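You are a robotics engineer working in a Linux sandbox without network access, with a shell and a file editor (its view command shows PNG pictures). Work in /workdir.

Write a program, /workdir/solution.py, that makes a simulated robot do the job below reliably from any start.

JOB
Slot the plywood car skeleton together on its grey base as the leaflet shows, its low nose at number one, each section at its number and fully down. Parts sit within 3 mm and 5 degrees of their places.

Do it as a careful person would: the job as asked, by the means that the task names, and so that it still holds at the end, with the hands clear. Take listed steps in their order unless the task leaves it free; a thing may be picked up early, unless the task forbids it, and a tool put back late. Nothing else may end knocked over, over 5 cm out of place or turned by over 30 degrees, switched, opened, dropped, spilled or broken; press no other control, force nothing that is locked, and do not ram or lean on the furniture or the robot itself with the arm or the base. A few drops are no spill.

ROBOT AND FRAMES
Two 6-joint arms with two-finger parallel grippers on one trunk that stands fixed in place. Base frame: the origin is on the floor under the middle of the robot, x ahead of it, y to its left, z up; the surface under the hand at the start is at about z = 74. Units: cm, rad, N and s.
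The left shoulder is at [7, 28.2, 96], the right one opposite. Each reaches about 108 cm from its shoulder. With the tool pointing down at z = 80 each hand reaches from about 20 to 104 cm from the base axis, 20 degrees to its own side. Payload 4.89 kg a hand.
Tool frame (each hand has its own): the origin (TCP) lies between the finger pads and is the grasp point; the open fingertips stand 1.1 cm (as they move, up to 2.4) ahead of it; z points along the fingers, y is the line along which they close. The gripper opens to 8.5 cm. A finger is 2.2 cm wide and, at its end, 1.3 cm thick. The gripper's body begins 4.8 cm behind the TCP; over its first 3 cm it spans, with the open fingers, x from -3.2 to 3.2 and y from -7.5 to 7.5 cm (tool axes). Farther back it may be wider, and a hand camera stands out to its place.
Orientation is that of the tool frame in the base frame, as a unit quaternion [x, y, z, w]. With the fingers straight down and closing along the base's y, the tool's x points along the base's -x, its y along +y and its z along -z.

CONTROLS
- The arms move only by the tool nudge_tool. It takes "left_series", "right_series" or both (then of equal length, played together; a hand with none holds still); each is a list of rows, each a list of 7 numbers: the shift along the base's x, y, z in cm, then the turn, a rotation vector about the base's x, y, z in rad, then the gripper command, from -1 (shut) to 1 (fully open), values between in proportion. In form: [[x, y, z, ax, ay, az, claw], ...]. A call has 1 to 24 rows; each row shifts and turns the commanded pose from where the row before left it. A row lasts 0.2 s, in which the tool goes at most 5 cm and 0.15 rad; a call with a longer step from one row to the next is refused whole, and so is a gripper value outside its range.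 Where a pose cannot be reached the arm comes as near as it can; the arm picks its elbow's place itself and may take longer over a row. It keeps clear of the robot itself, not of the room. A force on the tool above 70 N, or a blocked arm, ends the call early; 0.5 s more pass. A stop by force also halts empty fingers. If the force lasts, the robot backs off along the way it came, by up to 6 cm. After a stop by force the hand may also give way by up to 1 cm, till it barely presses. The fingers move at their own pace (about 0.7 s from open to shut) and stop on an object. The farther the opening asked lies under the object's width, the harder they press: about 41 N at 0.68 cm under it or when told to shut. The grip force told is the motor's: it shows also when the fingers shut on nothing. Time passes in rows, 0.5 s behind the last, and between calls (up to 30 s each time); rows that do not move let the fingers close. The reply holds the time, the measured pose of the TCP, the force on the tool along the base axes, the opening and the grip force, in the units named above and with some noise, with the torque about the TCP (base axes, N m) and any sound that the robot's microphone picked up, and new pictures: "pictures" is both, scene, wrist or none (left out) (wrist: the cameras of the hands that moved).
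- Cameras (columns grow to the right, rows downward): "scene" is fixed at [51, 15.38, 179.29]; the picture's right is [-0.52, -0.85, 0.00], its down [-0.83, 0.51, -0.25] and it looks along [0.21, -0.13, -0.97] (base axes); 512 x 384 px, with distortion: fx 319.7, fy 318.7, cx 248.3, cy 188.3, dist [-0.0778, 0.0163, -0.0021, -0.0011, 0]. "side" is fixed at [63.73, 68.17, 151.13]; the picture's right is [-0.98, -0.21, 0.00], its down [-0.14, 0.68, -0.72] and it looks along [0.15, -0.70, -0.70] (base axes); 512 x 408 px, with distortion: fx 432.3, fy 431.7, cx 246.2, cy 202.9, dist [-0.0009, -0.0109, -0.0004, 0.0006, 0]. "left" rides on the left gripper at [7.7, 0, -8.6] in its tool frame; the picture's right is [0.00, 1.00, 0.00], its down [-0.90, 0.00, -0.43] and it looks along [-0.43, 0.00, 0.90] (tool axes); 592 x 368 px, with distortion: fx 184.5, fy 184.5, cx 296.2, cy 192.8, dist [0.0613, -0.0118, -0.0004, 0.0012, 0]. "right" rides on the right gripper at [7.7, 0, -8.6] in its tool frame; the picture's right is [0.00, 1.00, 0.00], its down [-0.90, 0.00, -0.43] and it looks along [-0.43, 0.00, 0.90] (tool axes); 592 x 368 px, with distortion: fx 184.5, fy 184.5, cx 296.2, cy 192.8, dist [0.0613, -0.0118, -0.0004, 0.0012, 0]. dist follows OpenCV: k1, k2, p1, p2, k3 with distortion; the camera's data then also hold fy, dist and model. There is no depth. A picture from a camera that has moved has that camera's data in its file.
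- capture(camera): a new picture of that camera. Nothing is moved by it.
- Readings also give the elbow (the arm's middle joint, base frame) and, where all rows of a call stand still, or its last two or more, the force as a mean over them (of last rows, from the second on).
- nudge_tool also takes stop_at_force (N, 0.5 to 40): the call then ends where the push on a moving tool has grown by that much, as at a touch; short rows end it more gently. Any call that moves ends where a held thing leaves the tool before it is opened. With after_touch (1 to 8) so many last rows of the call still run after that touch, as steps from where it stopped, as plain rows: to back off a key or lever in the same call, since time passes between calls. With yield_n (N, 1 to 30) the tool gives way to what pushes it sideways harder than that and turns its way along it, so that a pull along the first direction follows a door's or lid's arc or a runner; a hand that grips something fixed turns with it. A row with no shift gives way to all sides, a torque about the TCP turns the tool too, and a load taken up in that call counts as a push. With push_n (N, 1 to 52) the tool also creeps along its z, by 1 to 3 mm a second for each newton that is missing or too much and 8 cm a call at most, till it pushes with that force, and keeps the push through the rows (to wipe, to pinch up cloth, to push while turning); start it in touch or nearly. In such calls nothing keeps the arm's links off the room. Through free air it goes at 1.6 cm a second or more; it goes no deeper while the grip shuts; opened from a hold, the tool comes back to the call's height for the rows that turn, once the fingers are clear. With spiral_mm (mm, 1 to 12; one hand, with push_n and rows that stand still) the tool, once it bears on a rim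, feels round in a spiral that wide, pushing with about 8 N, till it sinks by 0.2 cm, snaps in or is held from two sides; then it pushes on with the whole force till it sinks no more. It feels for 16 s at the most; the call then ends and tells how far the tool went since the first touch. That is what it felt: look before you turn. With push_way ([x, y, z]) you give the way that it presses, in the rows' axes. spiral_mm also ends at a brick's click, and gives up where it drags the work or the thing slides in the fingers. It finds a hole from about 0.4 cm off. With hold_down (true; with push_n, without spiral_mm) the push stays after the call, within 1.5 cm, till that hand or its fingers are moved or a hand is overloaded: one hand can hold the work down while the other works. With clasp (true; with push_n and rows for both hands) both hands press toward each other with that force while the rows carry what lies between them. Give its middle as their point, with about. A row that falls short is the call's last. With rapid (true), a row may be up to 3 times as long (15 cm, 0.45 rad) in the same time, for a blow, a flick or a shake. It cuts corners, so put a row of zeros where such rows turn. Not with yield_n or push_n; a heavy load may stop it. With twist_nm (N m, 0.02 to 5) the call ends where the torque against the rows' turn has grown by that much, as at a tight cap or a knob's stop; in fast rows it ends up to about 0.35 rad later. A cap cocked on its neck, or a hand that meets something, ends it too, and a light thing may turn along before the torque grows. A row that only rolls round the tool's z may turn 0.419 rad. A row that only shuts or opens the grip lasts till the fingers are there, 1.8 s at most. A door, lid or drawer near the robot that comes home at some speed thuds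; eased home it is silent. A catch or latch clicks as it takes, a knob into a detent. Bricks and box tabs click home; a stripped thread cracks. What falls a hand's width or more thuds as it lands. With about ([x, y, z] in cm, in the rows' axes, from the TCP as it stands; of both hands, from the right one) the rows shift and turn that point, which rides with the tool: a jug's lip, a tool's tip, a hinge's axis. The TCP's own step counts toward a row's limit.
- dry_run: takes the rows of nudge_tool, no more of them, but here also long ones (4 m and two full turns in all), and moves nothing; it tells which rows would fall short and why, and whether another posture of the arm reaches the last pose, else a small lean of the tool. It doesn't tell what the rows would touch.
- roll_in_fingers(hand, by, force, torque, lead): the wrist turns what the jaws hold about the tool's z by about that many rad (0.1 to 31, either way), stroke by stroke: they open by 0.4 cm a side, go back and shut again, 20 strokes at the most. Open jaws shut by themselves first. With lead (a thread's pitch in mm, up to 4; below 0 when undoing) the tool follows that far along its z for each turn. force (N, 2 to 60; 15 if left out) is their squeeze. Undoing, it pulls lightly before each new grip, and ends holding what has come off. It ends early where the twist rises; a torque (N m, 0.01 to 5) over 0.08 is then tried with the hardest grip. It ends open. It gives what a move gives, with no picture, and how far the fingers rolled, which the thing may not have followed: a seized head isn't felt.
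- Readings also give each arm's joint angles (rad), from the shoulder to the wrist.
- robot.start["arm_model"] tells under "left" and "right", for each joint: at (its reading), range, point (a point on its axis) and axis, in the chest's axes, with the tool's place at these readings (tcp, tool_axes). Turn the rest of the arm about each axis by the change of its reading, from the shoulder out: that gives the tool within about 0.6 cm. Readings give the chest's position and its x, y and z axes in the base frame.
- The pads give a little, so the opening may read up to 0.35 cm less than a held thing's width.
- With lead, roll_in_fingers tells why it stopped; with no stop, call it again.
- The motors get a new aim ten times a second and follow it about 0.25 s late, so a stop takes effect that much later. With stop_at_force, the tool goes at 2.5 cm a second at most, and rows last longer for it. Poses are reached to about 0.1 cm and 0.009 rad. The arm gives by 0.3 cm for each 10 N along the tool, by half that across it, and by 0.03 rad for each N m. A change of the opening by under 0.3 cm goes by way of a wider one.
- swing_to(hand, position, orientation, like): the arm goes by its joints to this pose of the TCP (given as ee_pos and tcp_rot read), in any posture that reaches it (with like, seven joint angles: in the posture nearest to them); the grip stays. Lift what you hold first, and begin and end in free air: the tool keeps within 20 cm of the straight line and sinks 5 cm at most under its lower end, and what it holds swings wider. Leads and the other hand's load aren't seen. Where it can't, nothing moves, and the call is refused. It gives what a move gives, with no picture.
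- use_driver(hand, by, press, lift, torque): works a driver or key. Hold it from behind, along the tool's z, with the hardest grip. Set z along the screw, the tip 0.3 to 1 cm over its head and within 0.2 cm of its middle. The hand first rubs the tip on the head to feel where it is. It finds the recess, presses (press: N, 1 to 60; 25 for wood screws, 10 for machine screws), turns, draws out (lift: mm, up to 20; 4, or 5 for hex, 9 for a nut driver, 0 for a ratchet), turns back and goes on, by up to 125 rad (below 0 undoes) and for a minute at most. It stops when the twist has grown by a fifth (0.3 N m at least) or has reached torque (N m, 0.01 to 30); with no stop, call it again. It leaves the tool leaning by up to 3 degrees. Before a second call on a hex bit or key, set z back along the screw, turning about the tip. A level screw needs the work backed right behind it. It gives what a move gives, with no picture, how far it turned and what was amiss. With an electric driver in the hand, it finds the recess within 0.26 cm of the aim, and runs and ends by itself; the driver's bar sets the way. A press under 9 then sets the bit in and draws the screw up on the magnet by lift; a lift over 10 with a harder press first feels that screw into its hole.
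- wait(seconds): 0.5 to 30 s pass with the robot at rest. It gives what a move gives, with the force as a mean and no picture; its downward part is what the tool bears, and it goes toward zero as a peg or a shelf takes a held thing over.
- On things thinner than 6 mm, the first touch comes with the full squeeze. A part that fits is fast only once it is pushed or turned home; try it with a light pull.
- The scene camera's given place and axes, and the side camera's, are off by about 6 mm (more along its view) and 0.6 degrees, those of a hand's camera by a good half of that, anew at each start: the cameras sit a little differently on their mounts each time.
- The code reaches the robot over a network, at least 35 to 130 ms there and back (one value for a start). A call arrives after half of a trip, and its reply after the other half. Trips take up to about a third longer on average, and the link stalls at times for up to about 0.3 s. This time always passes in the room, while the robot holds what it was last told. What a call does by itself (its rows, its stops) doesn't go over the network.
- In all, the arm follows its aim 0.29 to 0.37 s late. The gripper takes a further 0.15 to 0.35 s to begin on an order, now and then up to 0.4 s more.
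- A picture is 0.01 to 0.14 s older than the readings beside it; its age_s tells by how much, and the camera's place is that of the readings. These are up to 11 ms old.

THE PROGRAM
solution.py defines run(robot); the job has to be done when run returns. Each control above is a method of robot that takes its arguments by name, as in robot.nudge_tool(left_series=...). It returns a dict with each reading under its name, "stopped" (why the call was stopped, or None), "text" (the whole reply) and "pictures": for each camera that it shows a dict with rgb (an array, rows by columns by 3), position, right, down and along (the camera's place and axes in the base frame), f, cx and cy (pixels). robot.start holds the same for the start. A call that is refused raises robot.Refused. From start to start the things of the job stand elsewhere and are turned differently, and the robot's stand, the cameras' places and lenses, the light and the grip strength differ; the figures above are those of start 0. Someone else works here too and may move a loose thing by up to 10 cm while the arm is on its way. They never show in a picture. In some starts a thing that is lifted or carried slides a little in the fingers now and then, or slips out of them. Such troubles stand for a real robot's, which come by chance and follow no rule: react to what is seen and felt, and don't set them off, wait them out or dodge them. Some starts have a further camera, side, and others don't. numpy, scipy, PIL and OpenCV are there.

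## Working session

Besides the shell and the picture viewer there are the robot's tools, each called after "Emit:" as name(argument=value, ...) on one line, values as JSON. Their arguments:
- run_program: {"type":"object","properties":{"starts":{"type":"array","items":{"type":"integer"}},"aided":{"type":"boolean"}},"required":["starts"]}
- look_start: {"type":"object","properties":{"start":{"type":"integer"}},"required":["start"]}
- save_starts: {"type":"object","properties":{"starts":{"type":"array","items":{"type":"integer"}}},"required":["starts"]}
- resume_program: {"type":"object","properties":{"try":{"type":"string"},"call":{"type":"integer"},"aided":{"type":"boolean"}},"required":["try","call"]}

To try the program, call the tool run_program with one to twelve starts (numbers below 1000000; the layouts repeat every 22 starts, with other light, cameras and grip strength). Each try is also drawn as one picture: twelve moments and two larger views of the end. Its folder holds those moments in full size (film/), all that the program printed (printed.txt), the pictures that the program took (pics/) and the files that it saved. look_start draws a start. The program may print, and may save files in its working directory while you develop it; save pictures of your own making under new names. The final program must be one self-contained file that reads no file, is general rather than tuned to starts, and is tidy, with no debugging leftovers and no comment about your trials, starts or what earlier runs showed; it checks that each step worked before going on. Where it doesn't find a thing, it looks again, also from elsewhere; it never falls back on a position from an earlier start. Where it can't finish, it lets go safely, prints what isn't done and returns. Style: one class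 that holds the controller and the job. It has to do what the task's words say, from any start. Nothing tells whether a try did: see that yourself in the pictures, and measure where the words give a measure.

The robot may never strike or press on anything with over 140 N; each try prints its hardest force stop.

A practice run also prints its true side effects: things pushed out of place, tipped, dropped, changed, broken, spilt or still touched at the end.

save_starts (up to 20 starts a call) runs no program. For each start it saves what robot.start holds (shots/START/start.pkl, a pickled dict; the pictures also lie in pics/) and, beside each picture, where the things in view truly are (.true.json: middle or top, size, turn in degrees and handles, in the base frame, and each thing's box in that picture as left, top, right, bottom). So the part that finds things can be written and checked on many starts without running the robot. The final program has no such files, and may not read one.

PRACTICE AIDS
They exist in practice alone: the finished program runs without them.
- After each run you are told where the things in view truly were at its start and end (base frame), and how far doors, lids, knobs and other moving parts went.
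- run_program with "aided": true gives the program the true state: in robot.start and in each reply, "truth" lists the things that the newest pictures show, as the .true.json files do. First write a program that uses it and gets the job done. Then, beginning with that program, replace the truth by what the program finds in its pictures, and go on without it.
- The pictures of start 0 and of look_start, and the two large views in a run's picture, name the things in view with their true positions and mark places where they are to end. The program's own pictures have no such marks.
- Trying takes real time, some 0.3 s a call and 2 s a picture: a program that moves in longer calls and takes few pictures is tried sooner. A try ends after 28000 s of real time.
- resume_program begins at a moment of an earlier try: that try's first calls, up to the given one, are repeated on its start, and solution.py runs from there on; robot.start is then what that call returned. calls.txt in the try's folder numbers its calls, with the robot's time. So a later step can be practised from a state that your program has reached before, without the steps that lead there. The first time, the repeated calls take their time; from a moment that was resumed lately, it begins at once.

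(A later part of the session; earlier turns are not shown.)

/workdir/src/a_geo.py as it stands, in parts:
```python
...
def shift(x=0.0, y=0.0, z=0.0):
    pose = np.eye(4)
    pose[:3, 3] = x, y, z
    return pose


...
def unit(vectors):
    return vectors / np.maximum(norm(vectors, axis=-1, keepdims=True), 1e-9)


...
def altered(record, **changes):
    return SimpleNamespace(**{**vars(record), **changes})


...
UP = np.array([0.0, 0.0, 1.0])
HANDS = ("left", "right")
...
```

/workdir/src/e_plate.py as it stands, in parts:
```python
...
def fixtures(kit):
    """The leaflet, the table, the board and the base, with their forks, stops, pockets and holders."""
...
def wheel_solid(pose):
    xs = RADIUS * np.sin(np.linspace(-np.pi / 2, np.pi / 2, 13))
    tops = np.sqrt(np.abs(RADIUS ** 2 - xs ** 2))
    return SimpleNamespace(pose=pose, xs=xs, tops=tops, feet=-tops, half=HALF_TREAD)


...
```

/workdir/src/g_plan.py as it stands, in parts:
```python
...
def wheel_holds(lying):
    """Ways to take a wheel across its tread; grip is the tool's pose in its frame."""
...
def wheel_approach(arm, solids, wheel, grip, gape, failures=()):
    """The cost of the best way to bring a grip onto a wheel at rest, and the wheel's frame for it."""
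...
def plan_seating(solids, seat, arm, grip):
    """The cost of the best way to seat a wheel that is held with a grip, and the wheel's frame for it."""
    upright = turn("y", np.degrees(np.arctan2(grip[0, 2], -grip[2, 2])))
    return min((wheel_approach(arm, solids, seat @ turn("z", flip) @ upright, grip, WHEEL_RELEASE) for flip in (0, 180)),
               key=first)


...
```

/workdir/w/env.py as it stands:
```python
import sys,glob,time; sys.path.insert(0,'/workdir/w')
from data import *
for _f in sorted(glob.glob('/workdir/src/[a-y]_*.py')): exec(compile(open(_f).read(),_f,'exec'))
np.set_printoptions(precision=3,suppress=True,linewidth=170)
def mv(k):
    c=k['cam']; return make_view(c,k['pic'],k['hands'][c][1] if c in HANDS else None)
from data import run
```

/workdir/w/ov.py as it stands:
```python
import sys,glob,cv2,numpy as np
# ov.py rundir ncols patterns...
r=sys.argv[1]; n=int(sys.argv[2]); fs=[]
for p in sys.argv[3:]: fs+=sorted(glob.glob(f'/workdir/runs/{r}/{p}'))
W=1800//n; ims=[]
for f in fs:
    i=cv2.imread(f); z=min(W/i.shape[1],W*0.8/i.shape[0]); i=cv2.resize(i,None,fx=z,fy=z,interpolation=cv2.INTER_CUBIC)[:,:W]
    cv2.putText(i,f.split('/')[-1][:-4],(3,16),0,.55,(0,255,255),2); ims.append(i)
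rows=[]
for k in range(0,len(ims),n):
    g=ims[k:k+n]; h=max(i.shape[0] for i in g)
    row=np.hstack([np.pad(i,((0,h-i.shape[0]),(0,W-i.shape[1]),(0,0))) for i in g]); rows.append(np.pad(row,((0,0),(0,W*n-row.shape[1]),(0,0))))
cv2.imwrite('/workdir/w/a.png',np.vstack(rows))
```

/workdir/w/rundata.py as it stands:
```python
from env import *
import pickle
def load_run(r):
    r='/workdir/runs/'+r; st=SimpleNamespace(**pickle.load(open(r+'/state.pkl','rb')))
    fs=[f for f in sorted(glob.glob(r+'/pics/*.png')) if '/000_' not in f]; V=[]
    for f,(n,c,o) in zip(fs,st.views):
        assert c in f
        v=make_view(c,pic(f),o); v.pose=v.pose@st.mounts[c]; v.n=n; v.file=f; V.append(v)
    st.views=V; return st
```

```bash
cd /workdir; grep -n "==\|!!" runs/018_start3/log.txt | head -40; awk '/== place_wheel/{f=1} f{print; n++} n>34{exit}' runs/018_start3/log.txt | cut -c1-260
```

```text
1:== survey
2:== find_base
57:== find_wheels
62:== place_plate the far side profile
96:== place_plate the near side profile
131:== inspect
160:== find_wheels
169:== place_wheel the far front wheel
183:!! place_wheel RuntimeError('it slipped out of the fingers')
184:== inspect
211:== find_wheels
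227:== find_wheels
234:== place_wheel the far front wheel
263:== place_wheel the far rear wheel
293:== place_wheel the near front wheel
322:== place_wheel the near rear wheel
324:!! place_wheel RuntimeError('no wheel was found within reach')
325:== inspect
354:== find_wheels
368:== find_wheels
373:== place_wheel the near rear wheel
375:!! place_wheel RuntimeError('no wheel was found within reach')
376:== inspect
403:== find_wheels
417:== find_wheels
422:== place_wheel the near rear wheel
424:!! place_wheel RuntimeError('no wheel was found within reach')
425:== inspect
452:== find_wheels
466:== find_wheels
471:== place_wheel the near rear wheel
473:!! place_wheel RuntimeError('no wheel was found within reach')
474:== inspect
501:== find_wheels
515:== find_wheels
520:== place_wheel the near rear wheel
522:!! place_wheel RuntimeError('no wheel was found within reach')
523:== inspect
550:== find_wheels
564:== find_wheels
== place_wheel the far front wheel
   plan_wheel (0s) cost=0.4 width=5.4 gape=7.2 hand=right index=8 grip [-0.  -0.   0.4] [ 0.  0. -1.]
#107 t203 R n7 d[-15.31   2.66  -7.38] r0.539 g7.2  -> [ -7.75 -35.41  15.2 ] F[-0.5, 0.8, 0.4] T[-0.01, 0.0, -0.01] o7.2 0.1N
#108 capture right
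   fit_wheel  share 0.93 moved [-0.05  0.04 -0.  ] [ 0.06  0.   -0.02]  at [ -7.67 -35.34   0.73] x[0.92, 0.4, -0.0] y[-0.4, 0.92, 0.0] z[0.0, -0.0, 1.0]
#109 t208 R n19 d[ 0.08  0.06 -9.07] r0.000 g7.2 {'stop_at_force': 5} -> [ -7.74 -35.53   6.01] F[0.0, 0.4, 0.5] T[-0.03, -0.02, 0.0] o7.2 0.0N
#110 capture right
   fit_wheel  share 0.93 moved [ 0.01 -0.    0.  ] [-0.32 -0.    0.06]  at [ -7.65 -35.34   0.73] x[0.92, 0.4, -0.0] y[-0.4, 0.92, -0.0] z[0.0, 0.0, 1.0]
#111 t210 R n5 d[ 0.09  0.18 -2.08] r0.000 g7.2 {'stop_at_force': 5} -> [ -7.67 -35.25   4.06] F[0.3, 0.3, 0.5] T[0.0, 0.01, 0.0] o7.2 0.0N
#112 t212 R n6 d[ 0.02 -0.1  -2.93] r0.000 g7.2 {'stop_at_force': 5} -> [ -7.54 -35.3    0.96] F[0.7, 0.3, 0.1] T[0.01, 0.01, 0.01] o7.2 0.0N
#113 t214 R n1 d[0. 0. 0.] r0.000 g0.0  -> [ -7.54 -35.3    0.99] F[0.02, -0.12, 0.15] T[0.02, 0.02, 0.01] o5.35 31.7N
#114 t216 R n6 d[0.  0.  2.8] r0.000 g0.0 {'stop_at_force': 15} -> [ -7.66 -35.33   3.86] F[-0.3, -0.3, -0.3] T[0.02, 0.03, 0.0] o5.35 32.0N
#115 t220 R n23 d[14.96 45.85 12.9 ] r1.982 g0.0  -> [ -0.82 -14.52  16.93] F[-0.1, -0.6, -0.3] T[0.06, -0.05, 0.04] o0.02 25.7N heard: thud, thud stopped in row 15 (right hand): the held thing left the tool; the commanded pose is now the measured one
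#116 t222 R n1 d[0 0 0] r0.000 g4.2 {'seconds': 1.5} -> [ -0.86 -14.78  16.93] F[0.06, -0.12, 0.16] T[0.01, 0.01, -0.02] o0.02 25.7N heard: thud
!! place_wheel RuntimeError('it slipped out of the fingers')
== inspect
#117 t225 R n14 d[-7.95 23.77  0.44] r1.248 g8.5  -> [-8.69  8.92 17.43] F[0.8, 0.1, -0.1] T[0.0, 0.0, 0.01] o8.53 0.1N
#118 capture right
#119 t228 R n9 d[ 22.43 -18.87   0.97] r0.611 g8.5  -> [ 13.66 -10.01  18.07] F[0.5, -0.2, 0.1] T[-0.01, 0.01, 0.0] o8.53 0.0N
#120 capture right
#121 t233 R n19 d[ 0.39 -3.09 -3.21] r2.264 g8.5  -> [ 14.01 -12.99  15.08] F[0.1, 1.0, 0.4] T[-0.03, -0.02, 0.01] o8.53 0.0N
#122 capture right
#123 t238 R n19 d[-13.56 -15.04   7.02] r2.265 g8.5  -> [  0.23 -28.12  22.16] F[0.5, -0.2, 0.2] T[0.02, -0.02, -0.05] o8.53 0.0N
#124 capture right
#125 t240 R n6 d[15.95  2.15  0.39] r0.263 g8.5  -> [ 16.71 -25.95  22.57] F[0.0, -1.0, 0.2] T[-0.01, -0.04, 0.0] o8.53 0.1N
#126 capture right
#127 t244 R n17 d[ -8.69 -11.89  -0.02] r1.570 g8.5  -> [  7.48 -37.61  22.6 ] F[-0.4, 0.4, -0.5] T[0.0, 0.0, 0.0] o8.53 0.0N
#128 capture right
#129 t248 R n16 d[-27.53   1.06   3.41] r1.599 g8.5  -> [-19.83 -36.4   25.95] F[0.2, 0.2, -0.1] T[-0.01, -0.03, 0.04] o8.53 0.1N
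#130 t252 L n15 d[ 33.44 -45.15  -7.34] r0.008 g8.5  -> [13.4  10.15 18.27] F[-0.9, -0.3, -0.6] T[0.01, -0.01, -0.02] o8.51 0.1N
#131 capture left
#132 t257 L n19 d[ 0.65  2.95 -3.41] r2.264 g8.5  -> [13.98 13.13 15.1 ] F[0.3, 0.7, 0.7] T[0.04, 0.01, -0.01] o8.51 0.1N
#133 capture left
#134 t263 L n23 d[-22.7  -22.18   2.27] r2.311 g8.5  -> [-8.69 -9.02 17.29] F[0.6, 0.0, 0.8] T[0.01, -0.01, 0.01] o8.51 0.0N
#135 capture left
```

```bash
cd /workdir; awk '/== place_wheel the near rear/{f=1} f{print; n++} n>75{exit}' runs/018_start10/log.txt | cut -c1-230
```

```text
== place_wheel the near rear wheel
   plan_wheel (3s) cost=2.7 width=5.4 gape=7.2 hand=right index=1 grip [-0.    0.71  0.84] [ 0.   -0.64 -0.77]
#190 t344 R n3 d[0.   0.   8.87] r0.000 g6.3  -> [-6.29 10.52 16.1 ] F[0.4, -0.9, -0.3] T[0.0, 0.02, -0.01] o6.35 0.0N
#191 t350 R n24 d[  2.95 -18.61   0.34] r3.159 g7.2  -> [-3.   -8.26 16.33] F[0.0, 0.0, -0.2] T[-0.02, 0.0, 0.02] o7.25 0.2N
#192 t355 R n21 d[  2.37 -15.51  -0.75] r2.633 g7.2  -> [ -0.54 -23.81  15.55] F[0.0, 0.5, 0.3] T[-0.02, 0.02, 0.01] o7.25 0.1N
#193 capture right
   fit_wheel  share 0.92 moved [ 0.03  0.02 -0.  ] [ 0.21 -0.    0.21]  at [ -0.37 -23.19   1.53] x[-0.56, 0.83, 0.0] y[-0.83, -0.56, -0.0] z[-0.0, -0.0, 1.0]
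#194 t359 R n17 d[-0.41  0.23 -8.17] r0.000 g7.2 {'stop_at_force': 5} -> [ -0.99 -23.62   7.42] F[0.5, 0.4, 0.5] T[0.02, 0.0, -0.02] o7.25 0.1N
#195 capture right
   fit_wheel  share 1.0 moved [ 0. -0.  0.] [ 0.51  0.   -0.08]  at [ -0.36 -23.18   1.53] x[-0.56, 0.83, 0.0] y[-0.83, -0.56, 0.01] z[0.01, 0.0, 1.0]
#196 t360 R n2 d[ 0.04  0.04 -0.03] r0.013 g7.2  -> [ -1.   -23.5    7.39] F[0.2, 0.3, 0.6] T[-0.01, -0.04, -0.01] o7.25 0.2N
#197 t362 R n5 d[ 0.06 -0.07 -2.2 ] r0.000 g7.2 {'stop_at_force': 5} -> [ -0.86 -23.63   5.17] F[1.3, -0.4, -0.7] T[-0.02, 0.01, -0.01] o7.25 0.2N
#198 t364 R n6 d[-0.08  0.06 -2.78] r0.000 g7.2 {'stop_at_force': 5} -> [ -0.92 -23.63   2.36] F[0.3, -0.7, 0.0] T[-0.01, -0.02, -0.01] o7.25 0.1N
#199 t366 R n1 d[0. 0. 0.] r0.000 g0.0  -> [ -0.92 -23.64   2.37] F[0.09, -0.01, 0.16] T[0.02, 0.01, 0.02] o5.4 28.4N
#200 t368 R n6 d[0.  0.  2.8] r0.000 g0.0 {'stop_at_force': 15} -> [ -0.96 -23.63   5.11] F[-0.8, 0.1, -0.7] T[0.03, 0.0, 0.0] o5.4 28.9N
#201 t373 R n24 d[-2.22  5.68 12.22] r2.514 g0.0  -> [ -3.2  -17.92  17.51] F[0.2, -0.4, 0.5] T[-0.02, -0.01, -0.04] o5.4 28.7N
#202 t379 R n24 d[-2.81  7.17 -0.  ] r3.173 g0.0  -> [ -6.1  -10.66  17.46] F[-0.3, -0.4, -0.6] T[-0.02, 0.03, 0.02] o5.4 28.6N
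#203 t380 R n2 d[-0.12  0.3  -0.  ] r0.132 g0.0  -> [ -6.24 -10.43  17.46] F[0.9, -0.4, 0.1] T[0.02, -0.02, 0.02] o5.4 29.1N
#204 capture right
   fit_wheel  share 0.76 moved [-0.23 -0.04  0.13] [ 4.2 -0.   0.5]  at [ -5.48 -10.66  16.76] x[-0.01, 1.0, 0.0] y[-1.0, -0.01, 0.08] z[0.08, -0.0, 1.0]
#205 t381 R n3 d[ 0.03  0.16 -0.32] r0.076 g0.0  -> [ -6.2  -10.22  17.12] F[-0.9, -0.3, 0.5] T[0.02, -0.01, 0.0] o5.4 28.8N
#206 t386 R n20 d[-0.01 -0.05 -9.78] r0.000 g0.0 {'stop_at_force': 5} -> [ -6.13 -10.14   7.34] F[-0.6, 0.6, -0.2] T[-0.02, 0.01, -0.03] o5.4 29.1N
#207 t388 R n6 d[-0.08 -0.13 -2.8 ] r0.000 g0.0 {'stop_at_force': 5} -> [ -6.26 -10.41   4.61] F[0.1, -0.3, 0.2] T[0.01, -0.02, 0.0] o5.4 29.1N
#208 capture right
   fit_wheel  share 0.42 moved [ 0.44 -0.2   0.66] [10.12 -0.   -0.65]  at [ -5.25 -10.2    4.63] x[0.01, 1.0, -0.0] y[-0.99, 0.01, 0.17] z[0.17, 0.0, 0.99]
#209 t389 R n1 d[ 0.05  0.14 -0.07] r0.000 g0.0  -> [ -6.21 -10.23   4.5 ] F[-0.3, -0.5, -0.6] T[-0.03, -0.01, -0.02] o5.4 28.3N
#210 t390 R n3 d[ 0.   0.  -0.3] r0.000 g0.0  -> [ -6.25 -10.22   4.32] F[-0.45, -0.25, 2.91] T[-0.04, -0.04, 0.01] o5.4 28.6N
#211 t392 R n3 d[-0.   0.  -0.3] r0.000 g0.0  -> [ -6.21 -10.22   4.31] F[-2.49, -0.4, 7.81] T[-0.03, -0.04, 0.0] o5.4 28.5N
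#212 t393 R n3 d[-0.08  0.   -0.3 ] r0.000 g0.0  -> [ -6.26 -10.2    4.28] F[-0.02, -0.97, 12.92] T[-0.03, -0.26, -0.04] o5.4 28.8N
!! place_wheel RuntimeError('it did not go down')
== place_wheel the near rear wheel
#213 t395 R n7 d[ 0.05 -0.07 12.86] r0.021 g0.0  -> [ -6.22 -10.3   16.38] F[-0.2, 0.2, -0.5] T[0.04, 0.02, -0.01] o5.4 29.0N
#214 capture right
   fit_wheel  share 0.91 moved [ 0.23  0.09 -0.11] [-2.41  0.   -0.99]  at [ -5.51 -10.29  15.62] x[0.02, 1.0, 0.01] y[-1.0, 0.02, -0.03] z[-0.03, -0.01, 1.0]
#215 t396 R n2 d[ 0.13 -0.22  0.9 ] r0.031 g0.0  -> [ -6.15 -10.55  17.31] F[-0.4, 0.1, -0.9] T[-0.03, -0.02, 0.02] o5.4 28.4N
#216 t401 R n20 d[ 0.06  0.03 -9.83] r0.000 g0.0 {'stop_at_force': 5} -> [ -6.15 -10.59   7.51] F[0.2, -0.5, -0.5] T[0.01, -0.04, 0.0] o5.4 28.5N
#217 t403 R n6 d[ 0.06  0.07 -2.83] r0.000 g0.0 {'stop_at_force': 5} -> [ -6.14 -10.42   4.66] F[-0.3, -1.0, -0.1] T[-0.04, -0.01, 0.01] o5.4 27.9N
#218 capture right
   fit_wheel  share 0.22 moved [ 0.49 -0.11  0.58] [ 11.95   0.   -22.53]  at [-5.35 -9.92  4.47] x[0.38, 0.93, -0.03] y[-0.9, 0.37, 0.2] z[0.2, -0.05, 0.98]
#219 t404 R n1 d[ 0.05 -0.1   0.02] r0.000 g0.0  -> [ -6.03 -10.56   4.63] F[0.5, 0.3, -0.6] T[-0.01, 0.01, -0.02] o5.4 29.1N
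#220 t405 R n3 d[ 0.   0.  -0.3] r0.000 g0.0  -> [ -5.95 -10.58   4.44] F[-0.02, -0.19, -0.35] T[0.0, -0.01, -0.01] o5.4 29.2N
#221 t407 R n3 d[ 0.   0.  -0.3] r0.000 g0.0  -> [ -5.96 -10.57   4.41] F[-0.61, -0.22, 4.98] T[-0.01, -0.01, -0.06] o5.4 29.0N
#222 t408 R n3 d[-0.01  0.   -0.3 ] r0.000 g0.0  -> [ -5.96 -10.54   4.39] F[-1.13, -0.89, 11.46] T[-0.04, -0.14, -0.03] o5.4 28.6N
!! place_wheel RuntimeError('it did not go down')
== place_wheel the near rear wheel
#223 t410 R n7 d[-0.13  0.04 12.89] r0.021 g0.0  -> [ -6.13 -10.38  16.74] F[0.3, 0.1, -0.4] T[0.04, 0.01, 0.04] o5.4 28.7N
#224 capture right
   fit_wheel  share 0.79 moved [-0.05 -0.06 -0.07] [0.84 0.   0.16]  at [ -5.39 -10.43  15.88] x[-0.01, 1.0, -0.01] y[-1.0, -0.01, 0.02] z[0.02, 0.01, 1.0]
#225 t411 R n2 d[-0.03 -0.07  0.6 ] r0.025 g0.0  -> [ -6.14 -10.5   17.33] F[-0.1, 0.4, 0.2] T[-0.05, 0.02, 0.0] o5.4 28.4N
#226 t416 R n20 d[-0.02  0.06 -9.79] r0.000 g0.0 {'stop_at_force': 5} -> [ -6.2  -10.49   7.45] F[0.4, 0.2, 0.2] T[-0.04, -0.03, 0.01] o5.4 28.8N
#227 t418 R n6 d[ 0.04  0.05 -2.71] r0.000 g0.0 {'stop_at_force': 5} -> [ -6.09 -10.52   4.84] F[0.3, -0.7, 0.2] T[-0.03, 0.0, -0.03] o5.4 28.9N
#228 capture right
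   fit_wheel  share 0.35 moved [ 0.67 -0.14  0.36] [ 6.15  0.   -3.01]  at [-5.19 -9.9   4.35] x[0.06, 1.0, -0.02] y[-0.99, 0.06, 0.11] z[0.11, 0.01, 0.99]
#229 t419 R n1 d[-0.07  0.08 -0.1 ] r0.000 g0.0  -> [ -6.2  -10.49   4.74] F[0.0, 0.1, 0.6] T[0.03, -0.02, 0.03] o5.4 28.9N
#230 t420 R n3 d[ 0.   0.  -0.3] r0.000 g0.0  -> [ -6.19 -10.43   4.42] F[0.06, -0.19, -0.35] T[0.03, 0.01, 0.0] o5.4 28.5N
#231 t422 R n3 d[ 0.   0.  -0.3] r0.000 g0.0  -> [ -6.32 -10.4    4.25] F[-1.39, -0.11, 2.88] T[0.0, 0.0, -0.01] o5.4 29.5N
#232 t423 R n3 d[-0.04  0.   -0.3 ] r0.000 g0.0  -> [ -6.32 -10.43   3.73] F[-3.26, -0.14, 4.11] T[0.02, 0.12, 0.04] o5.4 28.4N
#233 t424 R n3 d[-0.11  0.   -0.18] r0.000 g0.0  -> [ -6.38 -10.43   3.67] F[-0.21, -0.09, -0.11] T[0.02, -0.02, -0.01] o5.4 28.6N
#234 t426 R n3 d[ 0.    0.   -0.13] r0.000 g0.0  -> [ -6.38 -10.42   3.55] F[0.0, -0.03, 0.03] T[0.0, -0.03, 0.03] o5.4 28.5N
#235 t427 R n1 d[0. 0. 0.] r0.000 g6.3  -> [ -6.39 -10.42   3.47] F[-0.18, 0.09, 0.47] T[0.01, -0.01, 0.0] o6.36 0.0N
#236 t428 R n3 d[0. 0. 4.] r0.000 g6.3  -> [ -6.35 -10.41   7.42] F[-0.4, 0.3, 0.0] T[0.0, 0.01, 0.04] o6.36 0.1N
#237 capture right
   fit_wheel  share 0.52 moved [ 0.06 -0.13  0.  ] [-0.02 -0.   -4.97]  at [ -5.27 -10.44   2.7 ] x[0.09, 1.0, -0.01] y[-1.0, 0.09, -0.0] z[-0.0, 0.01, 1.0]
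== inspect
#238 t430 R n3 d[0.  0.  8.5] r0.000 g6.3  -> [ -6.27 -10.51  15.97] F[0.5, 0.1, -0.9] T[-0.01, -0.01, 0.01] o6.36 0.1N
#239 t435 R n24 d[-2.47 19.51  1.41] r3.152 g8.5  -> [-8.78  9.11 17.44] F[-0.6, -0.6, -0.7] T[-0.01, 0.02, 0.04] o8.54 0.0N
#240 t436 R n1 d[0. 0. 0.] r0.000 g8.5  -> [-8.78  9.11 17.46] F[-0.04, 0.06, -0.06] T[-0.02, -0.01, -0.01] o8.54 0.1N
#241 capture right
#242 t439 R n9 d[ 22.46 -19.13   0.94] r0.614 g8.5  -> [ 13.69 -10.01  18.32] F[0.4, 0.1, 0.5] T[0.03, 0.0, 0.01] o8.54 0.0N
#243 capture right
#244 t443 R n19 d[ 0.36 -3.1  -3.45] r2.271 g8.5  -> [ 14.01 -13.07  14.94] F[-0.5, -0.7, 0.1] T[-0.01, -0.01, 0.0] o8.54 0.0N
#245 capture right
#246 t448 R n19 d[-34.11 -33.33  11.09] r2.270 g8.5  -> [-20.17 -46.32  26.04] F[-0.1, -0.7, -0.5] T[0.0, 0.02, -0.03] o8.54 0.0N
#247 t452 L n14 d[ 33.85 -35.6   -7.55] r0.004 g8.5  -> [13.71  9.94 18.59] F[1.2, 0.7, -0.5] T[0.02, 0.0, 0.0] o8.48 0.1N
#248 capture left
#249 t456 L n19 d[ 0.34  3.16 -3.72] r2.268 g8.5  -> [14.   13.39 14.78] F[0.1, -0.1, -0.7] T[-0.01, 0.02, 0.0] o8.48 0.0N
```

```bash
cd /workdir/w; grep -n "find_wheels" -A6 ../runs/018_start10/log.txt | cut -c1-200 | sed -n 1,24p; grep -h "plan_wheel" ../runs/018_*/log.txt | awk '{print $3,$6,$7}' | sort | uniq -c; cat > t_b1.py <<'E'
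from rundata import *
st=load_run('018_start10'); kit=st.kit; arms=st.arms
pl=[altered(p,pose=kit@p.seats[0]) if i<2 else altered(p,pose=kit@p.home) for i,p in enumerate(st.plates)]
seats=[kit@p.seat for p in st.pockets]
solids=fixtures(kit)+pl+[wheel_solid(s) for s in seats[:3]]
y=unit(np.array([-0.83,-0.56,0])); W=shift(-0.37,-23.19,1.53); W[:3,:3]=np.c_[np.cross(y,UP),y,UP]; W=kit@W
for hand in HANDS:
  for i,h in enumerate(wheel_holds(False)):
    a=plan_seating(solids,seats[3],arms[hand],h.grip)[0]; b=wheel_approach(arms[hand],solids,W,h.grip,h.gape)[0]
    if a+b<1e9: print(hand,i,round(h.cost,1),round(a,1),round(b,1))
E
python3 t_b1.py
```

```text
57:== find_wheels
58-   fit_wheel  share 0.99 moved [-0.03 -0.46  0.01] [-0.17 -0.    4.54]  at [ 29.89 -19.75   0.71] x[0.43, 0.9, -0.0] y[-0.9, 0.43, -0.0] z[-0.0, 0.0, 1.0]
59-   fit_wheel  share 0.99 moved [0.   0.19 0.09] [ 0.28 -0.   28.44]  at [ 11.87 -16.36   1.59] x[0.29, 0.96, 0.0] y[-0.96, 0.29, 0.0] z[0.0, -0.0, 1.0]
60-   fit_wheel  share 1.0 moved [-0.01 -0.29  0.01] [ 0.34  0.   -1.78]  at [ 19.78 -20.94   1.51] x[-0.23, 0.97, -0.0] y[-0.97, -0.23, 0.01] z[0.01, 0.0, 1.0]
61-   fit_wheel  share 0.95 moved [0.4  0.14 0.05] [ 0.11 -0.    3.8 ]  at [ -0.32 -23.23   1.55] x[-0.56, 0.83, 0.0] y[-0.83, -0.56, 0.0] z[0.0, 0.0, 1.0]
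62-== place_plate the far side profile
63-   plan_plate (1s) cost=0.9 width=0.4 gape=1.1 hand=left grip [ 2.52 -0.   11.3 ] [-0.17  0.   -0.98]
--
160:== find_wheels
161-   fit_wheel  share 1.0 moved [-0.02  0.02 -0.01] [-0.13 -0.    0.22]  at [ 19.74 -20.91   1.51] x[-0.23, 0.97, -0.0] y[-0.97, -0.23, 0.0] z[0.0, 0.0, 1.0]
162-   fit_wheel  share 1.0 moved [-0.03  0.07  0.08] [0.44 0.   0.61]  at [ 29.78 -19.68   0.79] x[0.42, 0.91, -0.0] y[-0.91, 0.42, 0.0] z[0.0, -0.0, 1.0]
163-   fit_wheel  share 0.92 moved [-0.04 -0.03 -0.06] [ 0.1  -0.   -0.15]  at [ 11.85 -16.36   1.53] x[0.29, 0.96, 0.0] y[-0.96, 0.29, 0.01] z[0.01, -0.0, 1.0]
164-   fit_wheel  share 0.97 moved [ 0.   -0.01 -0.02] [-0.36  0.    0.26]  at [ -0.33 -23.2    1.53] x[-0.56, 0.83, 0.0] y[-0.83, -0.56, -0.0] z[-0.0, -0.0, 1.0]
165-   fit_wheel  share 1.0 moved [-0.1  -0.32  0.09] [ 0.27 -0.   -9.72]  at [ 29.78 -19.68   0.79] x[0.42, 0.91, -0.0] y[-0.91, 0.42, 0.0] z[0.0, -0.0, 1.0]
166-   fit_wheel  share 1.0 moved [ 0.02 -0.26  0.01] [ 0.2   0.   -1.46]  at [ 19.74 -20.91   1.51] x[-0.23, 0.97, -0.0] y[-0.97, -0.23, 0.0] z[0.0, 0.0, 1.0]
--
358:== find_wheels
359-   fit_wheel  share 0.73 moved [0.02 0.07 0.03] [-0.68  0.   -0.14]  at [ 7.33 10.52  2.73] x[0.0, 1.0, 0.0] y[-1.0, 0.0, -0.01] z[-0.01, 0.0, 1.0]
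360-   fit_wheel  share 0.66 moved [-0.05  0.05  0.03] [-0.05  0.   -0.46]  at [  7.35 -10.55   2.73] x[0.01, 1.0, 0.0] y[-1.0, 0.01, -0.0] z[-0.0, 0.0, 1.0]
361-   fit_wheel  share 0.88 moved [-0.06  0.07  0.05] [0.05 0.   0.26]  at [-5.47 10.44  2.75] x[-0.0, 1.0, 0.0] y[-1.0, -0.0, 0.0] z[0.0, 0.0, 1.0]
362-   fit_wheel  share 0.87 moved [0.04 0.05 0.08] [0.1  0.   0.02]  at [ -5.45 -10.46   2.78] x[-0.0, 1.0, 0.0] y[-1.0, -0.0, 0.0] z[0.0, 0.0, 1.0]
363-   fit_wheel  share 0.88 moved [-0.06 -0.53  0.05] [0.11 0.   0.24]  at [-5.47 10.44  2.75] x[-0.0, 1.0, 0.0] y[-1.0, -0.0, 0.0] z[0.0, 0.0, 1.0]
364-   fit_wheel  share 0.88 moved [ 0.04 -0.55  0.08] [ 0.17 -0.    0.06]  at [ -5.45 -10.46   2.78] x[-0.0, 1.0, 0.0] y[-1.0, -0.0, 0.0] z[0.0, 0.0, 1.0]
      8 (0s)  
      1 cost=0.4 hand=left index=26
      4 cost=0.4 hand=right index=26
      9 cost=0.4 hand=right index=8
      1 cost=1.1 hand=left index=9
      2 cost=1.1 hand=right index=27
      3 cost=1.1 hand=right index=9
      2 cost=1.2 hand=right index=12
      3 cost=1.2 hand=right index=13
      2 cost=1.2 hand=right index=22
      3 cost=1.5 hand=left index=7
      1 cost=1.5 hand=right index=11
      2 cost=1.5 hand=right index=25
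      1 cost=1.5 hand=right index=29
      1 cost=1.5 hand=right index=7
      1 cost=1.9 hand=left index=23
      1 cost=1.9 hand=right index=23
      6 cost=1.9 hand=right index=31
      2 cost=1.9 hand=right index=5
      1 cost=2.2 hand=right index=5
      1 cost=2.3 hand=right index=3
      1 cost=2.7 hand=right index=1
left 0 2.0 0.1 4.1
left 1 2.7 0.1 2.3
left 2 1.6 0.1 4.0
left 3 2.3 0.1 2.8
left 4 1.2 3.3 3.6
left 5 1.9 0.1 3.1
left 6 0.8 3.3 4.2
left 7 1.5 2.2 4.2
left 18 2.0 0.1 4.1
left 19 2.7 0.1 2.3
left 20 1.6 0.1 4.0
left 21 2.3 0.1 2.8
left 22 1.2 0.1 3.6
left 23 1.9 0.1 3.1
left 24 0.8 3.3 4.2
left 25 1.5 1.3 4.2
right 0 2.0 0.1 3.5
right 1 2.7 0.1 1.0
right 2 1.6 0.1 3.8
right 3 2.3 0.1 1.6
right 4 1.2 3.3 3.6
right 5 1.9 0.1 2.2
right 6 0.8 4.0 3.4
right 7 1.5 2.2 2.3
right 9 1.1 1.5 2.8
right 18 2.0 0.1 3.5
right 19 2.7 0.1 1.0
right 20 1.6 0.1 3.8
right 21 2.3 0.1 1.6
right 22 1.2 0.1 3.6
right 23 1.9 0.1 2.2
right 24 0.8 3.3 3.4
right 25 1.5 1.3 2.3
right 27 1.1 1.5 2.8
```

```bash
cd /workdir/w; ls ../runs/018_start10/ov_2[0-3]* ; python3 ov.py 018_start10 4 'ov_204*' 'ov_208*' 'ov_214*' 'ov_218*' 'ov_224*' 'ov_228*' 'ov_237*' 'ov_195*'
```

```text
../runs/018_start10/ov_204_50_wheel.jpg
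../runs/018_start10/ov_208_51_wheel.jpg
../runs/018_start10/ov_214_52_wheel.jpg
../runs/018_start10/ov_218_53_wheel.jpg
../runs/018_start10/ov_224_54_wheel.jpg
../runs/018_start10/ov_228_55_wheel.jpg
../runs/018_start10/ov_237_56_wheel.jpg
```

View /workdir/w/a.png

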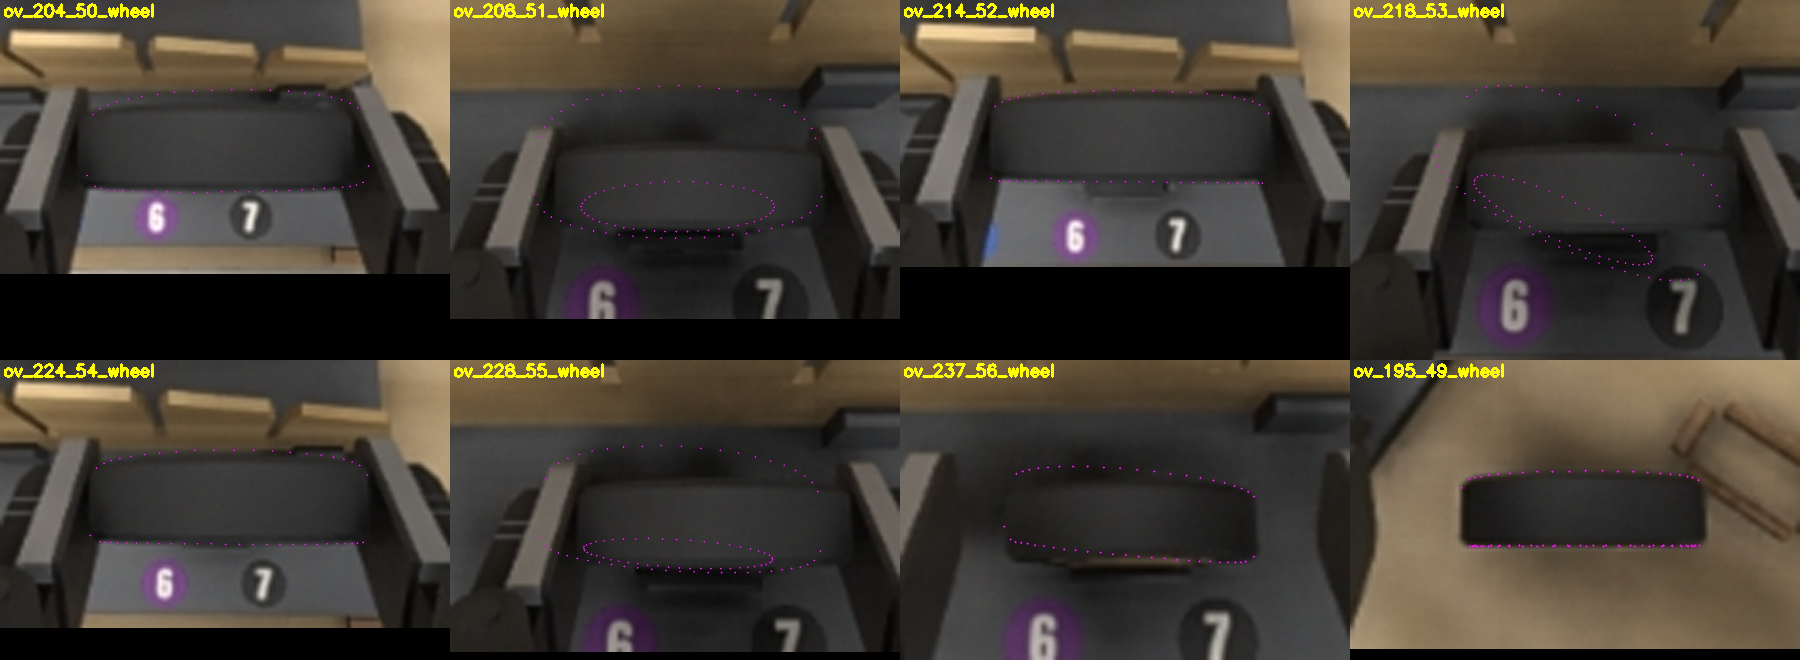

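```bash
cd /workdir/w; cat > t_b2.py <<'E'
import glob,re
for f in sorted(glob.glob('/workdir/runs/01[3-8]_*/log.txt')):
    L=open(f).read().split('\n'); held=False; idx=''; out=[]
    for i,l in enumerate(L):
        m=re.search(r'plan_wheel.*index=(\d+)',l)
        if m: idx=m.group(1)
        m=re.search(r' o([\d.]+) ([\d.]+)N',l)
        if m: held=4.9<float(m.group(1))<5.7 and float(m.group(2))>5
        m=re.search(r'fit_wheel  share ([\d.]+) moved (\[.*?\]) (\[.*?\])',l)
        if m and held:
            d=[float(x) for x in m.group(2)[1:-1].split()]; r=[float(x) for x in m.group(3)[1:-1].split()]
            n=sum(x*x for x in d)**.5; a=sum(x*x for x in r)**.5
            out.append(f'{idx}:{m.group(1)}/{n:.2f}/{a:.1f}'+('*' if n>0.25 or a>3 else ''))
    if out: print(f.split('/')[-2],*out)
E
python3 t_b2.py
```

```text
016_start11 :0.97/0.14/0.6 :0.79/0.03/0.3 :1.0/0.09/0.5 :0.97/0.04/0.5 :0.99/0.13/0.4 :0.88/0.05/0.0 :1.0/0.22/6.5* :1.0/0.03/0.1 :1.0/0.07/0.1 :0.99/0.05/0.1
016_start12 :0.94/0.08/0.7 :0.78/0.04/0.3 :1.0/0.05/0.3 :0.91/0.09/0.6 :1.0/0.08/0.5 :0.84/0.04/0.1 :0.97/0.05/0.8 :0.85/0.05/0.3
016_start7 :0.99/0.25/1.2 :0.86/0.05/0.2 :0.99/0.03/0.8 :0.96/0.11/0.4 :0.95/0.03/0.3 :0.89/0.04/0.2 :0.99/0.05/1.5 :0.83/0.04/0.3
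018_start0 26:1.0/0.02/0.1 26:0.87/0.07/0.4 5:1.0/0.07/1.4 5:0.95/0.11/0.6 26:0.93/0.06/0.5 26:0.78/0.02/0.1 13:0.99/0.14/1.4 13:0.92/0.08/0.6
018_start1 26:1.0/0.08/0.4 26:1.0/0.10/0.8 29:0.97/0.02/0.1 29:0.95/0.14/0.5 8:0.99/0.01/0.2 8:0.92/0.07/0.2 22:0.96/0.04/0.4 22:0.83/0.06/0.2
018_start10 27:0.95/0.06/0.6 27:0.81/0.06/0.6 31:1.0/0.06/0.2 31:0.97/0.06/0.4 3:0.57/0.41/4.4* 3:0.62/0.36/4.3* 1:0.76/0.27/4.2* 1:0.42/0.82/10.1* 1:0.91/0.27/2.6* 1:0.22/0.77/25.5* 1:0.79/0.10/0.9 1:0.35/0.77/6.8*
018_start11 8:0.94/0.15/0.6 8:0.82/0.04/0.3 31:1.0/0.11/0.4 31:0.97/0.05/0.3 9:0.94/0.09/0.4 9:0.94/0.06/0.4 5:0.99/0.03/0.4 5:0.94/0.04/0.2
018_start12 8:0.99/0.02/0.3 8:0.94/0.02/0.4 31:1.0/0.05/1.2 31:0.91/0.05/0.5 8:0.94/0.06/0.3 8:0.97/0.09/0.8 12:0.98/0.06/0.4 12:0.88/0.05/0.3
018_start14 26:1.0/0.05/0.4 26:0.94/0.04/0.2 5:1.0/0.08/0.4 5:0.89/0.06/1.8 9:0.97/0.19/0.2 9:0.85/0.02/0.0 23:0.99/0.03/1.2 23:0.83/0.08/0.1
018_start16 7:1.0/0.08/0.4 7:0.96/0.04/0.2 31:0.99/0.10/0.8 31:0.94/0.02/0.3 8:0.95/0.04/0.1 8:0.94/0.11/1.0 12:0.95/0.13/0.5 12:0.85/0.03/0.2
018_start18 7:1.0/0.11/1.0 7:0.9/0.05/0.7 11:0.92/0.04/0.4 11:0.75/0.06/0.5 8:0.92/0.05/0.2 8:1.0/0.04/0.3 23:0.97/0.13/0.2 23:0.85/0.05/0.2
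018_start3 9:0.99/0.06/0.5 9:0.93/0.05/0.7 27:1.0/0.01/0.3 27:0.21/0.60/10.4* 7:0.92/0.05/0.7 7:1.0/0.11/0.5
018_start6 9:0.96/0.10/0.4 9:0.89/0.08/0.4 25:0.91/0.09/0.7 25:0.77/0.04/0.4 25:0.99/0.07/0.4 25:0.86/0.02/0.1 13:1.0/0.12/2.0 13:0.92/0.01/0.3
018_start7 8:0.96/0.12/0.7 8:0.86/0.05/0.3 31:0.99/0.01/0.8 31:0.94/0.07/0.4 8:0.91/0.09/0.4 8:0.87/0.04/0.1 22:0.99/0.07/0.7 22:0.86/0.03/0.1
018_start8 7:1.0/0.12/0.3 7:0.88/0.03/0.6 31:1.0/0.11/0.4 31:0.93/0.06/0.4 26:0.94/0.11/0.4 26:0.77/0.06/0.3 13:1.0/0.14/1.7 13:0.92/0.04/1.2
```

```bash
cd /workdir; grep -h "fit_plate\|!! place" runs/018_start1/log.txt | cut -c1-170 | head -70
```

```text
   fit_plate the far side profile share [0.67 0.64] moved [-0.04 -0.15 -0.05] [-0.99  0.4  -0.37] misfit 0.11 at [ 4.15 -0.04 -0.05] x[0.01, 1.0, -0.01] y[-1.0, 0.01, -0.
   fit_plate the far side profile share [0.66 0.64] moved [-0.04 -0.15 -0.94] [-0.99  0.39 -0.37] misfit 0.95 at [ 4.15 -0.04 -0.04] x[0.01, 1.0, -0.01] y[-1.0, 0.01, -0.
   fit_plate the far side profile share [0.33 0.57] moved [ 0.21 -0.11  0.24] [-0.97  0.86 -0.35] misfit 0.42 at [4.11 0.21 2.04] x[0.01, 1.0, -0.01] y[-1.0, 0.01, -0.02]
   fit_plate the near side profile share [0.61 0.63] moved [-0.14 -0.39 -0.15] [-1.72  0.83 -0.78] misfit 0.29 at [-1.61 -0.14 -0.15] x[0.01, 1.0, -0.01] y[-1.0, 0.01, -0
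   fit_plate the near side profile share [0.58 0.63] moved [-0.13 -0.39 -1.02] [-1.71  0.75 -0.78] misfit 1.05 at [-1.61 -0.13 -0.12] x[0.01, 1.0, -0.01] y[-1.0, 0.01, -0
   fit_plate the near side profile share [0.29 0.62] moved [ 0.52 -0.36 -0.79] [-1.76 -4.19 -0.72] misfit 1.05 at [-1.64  0.52  1.01] x[0.01, 1.0, 0.07] y[-1.0, 0.01, -0.
!! place_plate RuntimeError('it does not sit in its place')
   fit_plate the near side profile share [0.62 0.78 0.77 0.65 0.79 0.71] moved [-0.01  0.07  0.02] [ 0.01  0.23 -0.08] misfit 0.09 at [-2.07 -0.01  0.02] x[0.0, 1.0, -0.0
   fit_plate the near side profile share [0.62 0.78 0.77 0.65 0.79 0.71] moved [-0.01  0.07 -0.88] [ 0.01  0.23 -0.08] misfit 0.88 at [-2.07 -0.01  0.02] x[0.0, 1.0, -0.0
   fit_plate the near side profile share [0.62 0.78 0.77 0.65 0.79 0.71] moved [-0.01  0.07 -1.78] [ 0.01  0.23 -0.08] misfit 1.78 at [-2.07 -0.01  0.02] x[0.0, 1.0, -0.0
   fit_plate the far side profile share [0.56 0.77 0.78 0.71 0.   0.61 0.64 0.56 0.82] moved [0.01 0.09 0.09] [ 0.15  0.06 -0.06] misfit 0.12 at [3.91 0.01 0.09] x[0.0, 1
   fit_plate the far side profile share [0.56 0.77 0.78 0.71 0.   0.6  0.65 0.56 0.83] moved [ 0.01  0.09 -0.81] [ 0.15  0.06 -0.06] misfit 0.82 at [3.91 0.01 0.09] x[0.0
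   fit_plate the far side profile share [0.56 0.77 0.78 0.71 0.   0.6  0.64 0.56 0.83] moved [ 0.01  0.09 -1.71] [ 0.15  0.06 -0.06] misfit 1.71 at [3.91 0.01 0.09] x[0.0
   fit_plate the near side profile share [0.68 0.24 0.17 0.75 0.   0.55 0.69 0.72 0.36] moved [0.01 0.05 0.02] [ 0.11  0.13 -0.12] misfit 0.05 at [-2.05  0.01  0.02] x[0.
   fit_plate the near side profile share [0.69 0.24 0.17 0.75 0.   0.55 0.69 0.71 0.36] moved [ 0.01  0.05 -0.88] [ 0.11  0.13 -0.12] misfit 0.88 at [-2.05  0.01  0.02] x
   fit_plate the near side profile share [0.23 0.21 0.09 0.36 0.   0.35 0.26 0.32 0.11] moved [-0.17 -0.27 -0.04] [-2.28  2.06 -1.07] misfit 0.40 at [-1.73 -0.17  1.76] x
   fit_plate the far side profile share [0.61 0.75 0.71 0.58 0.62 0.76] moved [-0.01  0.11  0.08] [ 0.17  0.2  -0.05] misfit 0.13 at [ 3.89 -0.01  0.08] x[0.0, 1.0, -0.0]
   fit_plate the far side profile share [0.61 0.75 0.73 0.59 0.62 0.75] moved [-0.01  0.11 -0.82] [ 0.17  0.2  -0.05] misfit 0.82 at [ 3.89 -0.01  0.08] x[0.0, 1.0, -0.0]
   fit_plate the far side profile share [0.61 0.75 0.73 0.59 0.62 0.76] moved [-0.01  0.11 -1.72] [ 0.18  0.2  -0.04] misfit 1.72 at [ 3.89 -0.01  0.08] x[0.0, 1.0, -0.0]
   fit_plate the near side profile share [0.69 0.33 0.15 0.64 0.73 0.33] moved [0.02 0.09 0.05] [ 0.21  0.16 -0.08] misfit 0.10 at [-2.09  0.02  0.05] x[0.0, 1.0, -0.0] y
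   fit_plate the near side profile share [0.68 0.33 0.14 0.64 0.72 0.33] moved [ 0.02  0.09 -0.85] [ 0.21  0.17 -0.08] misfit 0.85 at [-2.09  0.02  0.05] x[0.0, 1.0, -0.0
   fit_plate the near side profile share [0.25 0.22 0.06 0.22 0.45 0.11] moved [-0.16 -0.11  0.08] [ 0.67  1.59 -0.79] misfit 0.35 at [-1.89 -0.16  1.88] x[0.01, 1.0, -0.
   fit_plate section 1 share [0.87 0.55] moved [-0.16  0.08  0.03] [0.04 0.95 0.1 ] misfit 0.16 at [ 0.84 12.68  1.23] x[1.0, 0.0, -0.02] y[-0.0, 1.0, 0.0] z[0.02, -0.0, 
   fit_plate section 1 share [0.81 0.39] moved [ 1.15  0.08 -0.9 ] [ 0.1   1.79 -0.07] misfit 1.53 at [ 2.15 12.68  1.2 ] x[1.0, -0.0, -0.03] y[0.0, 1.0, 0.0] z[0.03, -0.
   fit_plate section 1 share [0.76 0.25] moved [1.61 0.21 0.21] [0.68 0.15 1.07] misfit 1.64 at [ 2.61 12.81  3.21] x[1.0, 0.02, -0.0] y[-0.02, 1.0, 0.01] z[0.0, -0.01, 1
   fit_plate section 2 share [0.88 0.62] moved [ 0.03 -0.05  0.1 ] [-0.36 -0.51 -0.06] misfit 0.10 at [1.03 8.35 1.3 ] x[1.0, -0.0, 0.01] y[0.0, 1.0, -0.01] z[-0.01, 0.01
   fit_plate section 2 share [0.86 0.43] moved [-0.4  -0.04 -0.56] [-0.22  5.42  0.01] misfit 0.66 at [0.6  8.36 1.54] x[1.0, -0.0, -0.09] y[-0.0, 1.0, -0.0] z[0.09, 0.0,
   fit_plate section 2 share [0.46 0.28] moved [1.22 0.39 0.05] [ 1.25 -2.24  2.72] misfit 1.17 at [2.22 8.79 3.05] x[1.0, 0.05, 0.04] y[-0.05, 1.0, 0.02] z[-0.04, -0.02,
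   fit_plate section 3 share [0.73 0.62] moved [-0.07  0.07 -0.02] [-0.1  -0.49  0.15] misfit 0.14 at [0.93 4.27 1.18] x[1.0, 0.0, 0.01] y[-0.0, 1.0, -0.0] z[-0.01, 0.0, 
   fit_plate section 3 share [0.76 0.7 ] moved [-0.01  0.33 -1.05] [ 0.25 -0.4   2.17] misfit 1.12 at [0.99 4.53 1.05] x[1.0, 0.04, 0.01] y[-0.04, 1.0, 0.0] z[-0.01, -0.0
   fit_plate section 3 share [0.74 0.25] moved [-0.23  0.37 -0.02] [0.63 2.44 2.45] misfit 0.44 at [0.77 4.57 2.98] x[1.0, 0.04, -0.04] y[-0.04, 1.0, 0.01] z[0.04, -0.01,
!! place_plate RuntimeError('it does not sit in its place')
   fit_plate section 3 share [0.93 0.88 0.94 0.9  0.89 0.92] moved [-0.12  0.07  0.06] [0.18 0.14 0.21] misfit 0.14 at [0.88 4.27 1.26] x[1.0, 0.0, -0.0] y[-0.0, 1.0, 0.0
   fit_plate section 3 share [0.92 0.88 0.94 0.9  0.89 0.93] moved [-0.12  0.07 -0.84] [0.18 0.13 0.21] misfit 0.85 at [0.88 4.27 1.26] x[1.0, 0.0, -0.0] y[-0.0, 1.0, 0.0
   fit_plate section 3 share [0.37 0.29 0.86 0.69 0.32 0.24] moved [-0.18  0.08 -0.37] [0.32 0.44 0.13] misfit 0.41 at [0.82 4.28 2.63] x[1.0, 0.0, -0.01] y[-0.0, 1.0, 0.
   fit_plate section 4 share [0.98 0.95] moved [-0.03  0.15  0.  ] [0.46 0.09 0.3 ] misfit 0.12 at [0.97 0.15 1.2 ] x[1.0, 0.01, -0.0] y[-0.01, 1.0, 0.01] z[0.0, -0.01, 1
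   fit_plate section 4 share [0.98 0.95] moved [-0.03  0.15 -0.89] [0.46 0.07 0.29] misfit 0.90 at [0.97 0.15 1.21] x[1.0, 0.01, -0.0] y[-0.01, 1.0, 0.01] z[0.0, -0.01, 1
   fit_plate section 4 share [0.92 0.35] moved [ 0.08  0.15 -1.31] [ 0.44 -1.53  0.27] misfit 1.32 at [1.08 0.15 1.69] x[1.0, 0.0, 0.03] y[-0.0, 1.0, 0.01] z[-0.03, -0.01
   fit_plate section 5 share [0.99 0.82] moved [-0.12 -0.01  0.07] [-0.17 -0.03 -0.21] misfit 0.15 at [ 0.88 -4.21  1.27] x[1.0, -0.0, 0.0] y[0.0, 1.0, -0.0] z[-0.0, 0.0,
   fit_plate section 5 share [0.99 0.8 ] moved [-0.12 -0.01 -0.83] [-0.16 -0.04 -0.21] misfit 0.84 at [ 0.88 -4.21  1.27] x[1.0, -0.0, 0.0] y[0.0, 1.0, -0.0] z[-0.0, 0.0,
   fit_plate section 5 share [0.71 0.32] moved [-0.5   0.27 -0.69] [0.92 7.03 1.18] misfit 0.97 at [ 0.5  -3.93  2.31] x[0.99, 0.02, -0.12] y[-0.02, 1.0, 0.02] z[0.12, -0
   fit_plate section 6 share [0.89 0.67] moved [-0.04  0.02  0.08] [-0.15 -0.22  0.02] misfit 0.10 at [ 0.96 -8.38  1.28] x[1.0, 0.0, 0.0] y[-0.0, 1.0, -0.0] z[-0.0, 0.0,
   fit_plate section 6 share [0.89 0.68] moved [-0.04  0.02 -0.8 ] [-0.15 -0.26  0.02] misfit 0.81 at [ 0.96 -8.38  1.3 ] x[1.0, 0.0, 0.0] y[-0.0, 1.0, -0.0] z[-0.0, 0.0,
   fit_plate section 6 share [0.73 0.45] moved [1.   0.04 0.16] [ 0.2  -6.38 -0.12] misfit 0.80 at [ 2.   -8.36  3.16] x[0.99, -0.0, 0.11] y[0.0, 1.0, 0.0] z[-0.11, -0.0,
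   fit_plate section 7 share [0.77 0.75] moved [-0.08 -0.    0.1 ] [ 0.03 -0.24 -0.16] misfit 0.14 at [  0.92 -12.6    1.3 ] x[1.0, -0.0, 0.0] y[0.0, 1.0, 0.0] z[-0.0, -0
   fit_plate section 7 share [0.78 0.63] moved [-0.09  0.02 -0.82] [ 0.21 -0.17 -0.16] misfit 0.82 at [  0.91 -12.58   1.28] x[1.0, -0.0, 0.0] y[0.0, 1.0, 0.0] z[-0.0, -0
   fit_plate section 7 share [0.44 0.3 ] moved [0.02 0.1  0.61] [ 0.25 -7.38  0.42] misfit 0.87 at [  1.02 -12.5    3.61] x[0.99, 0.01, 0.13] y[-0.01, 1.0, 0.0] z[-0.13, 
```

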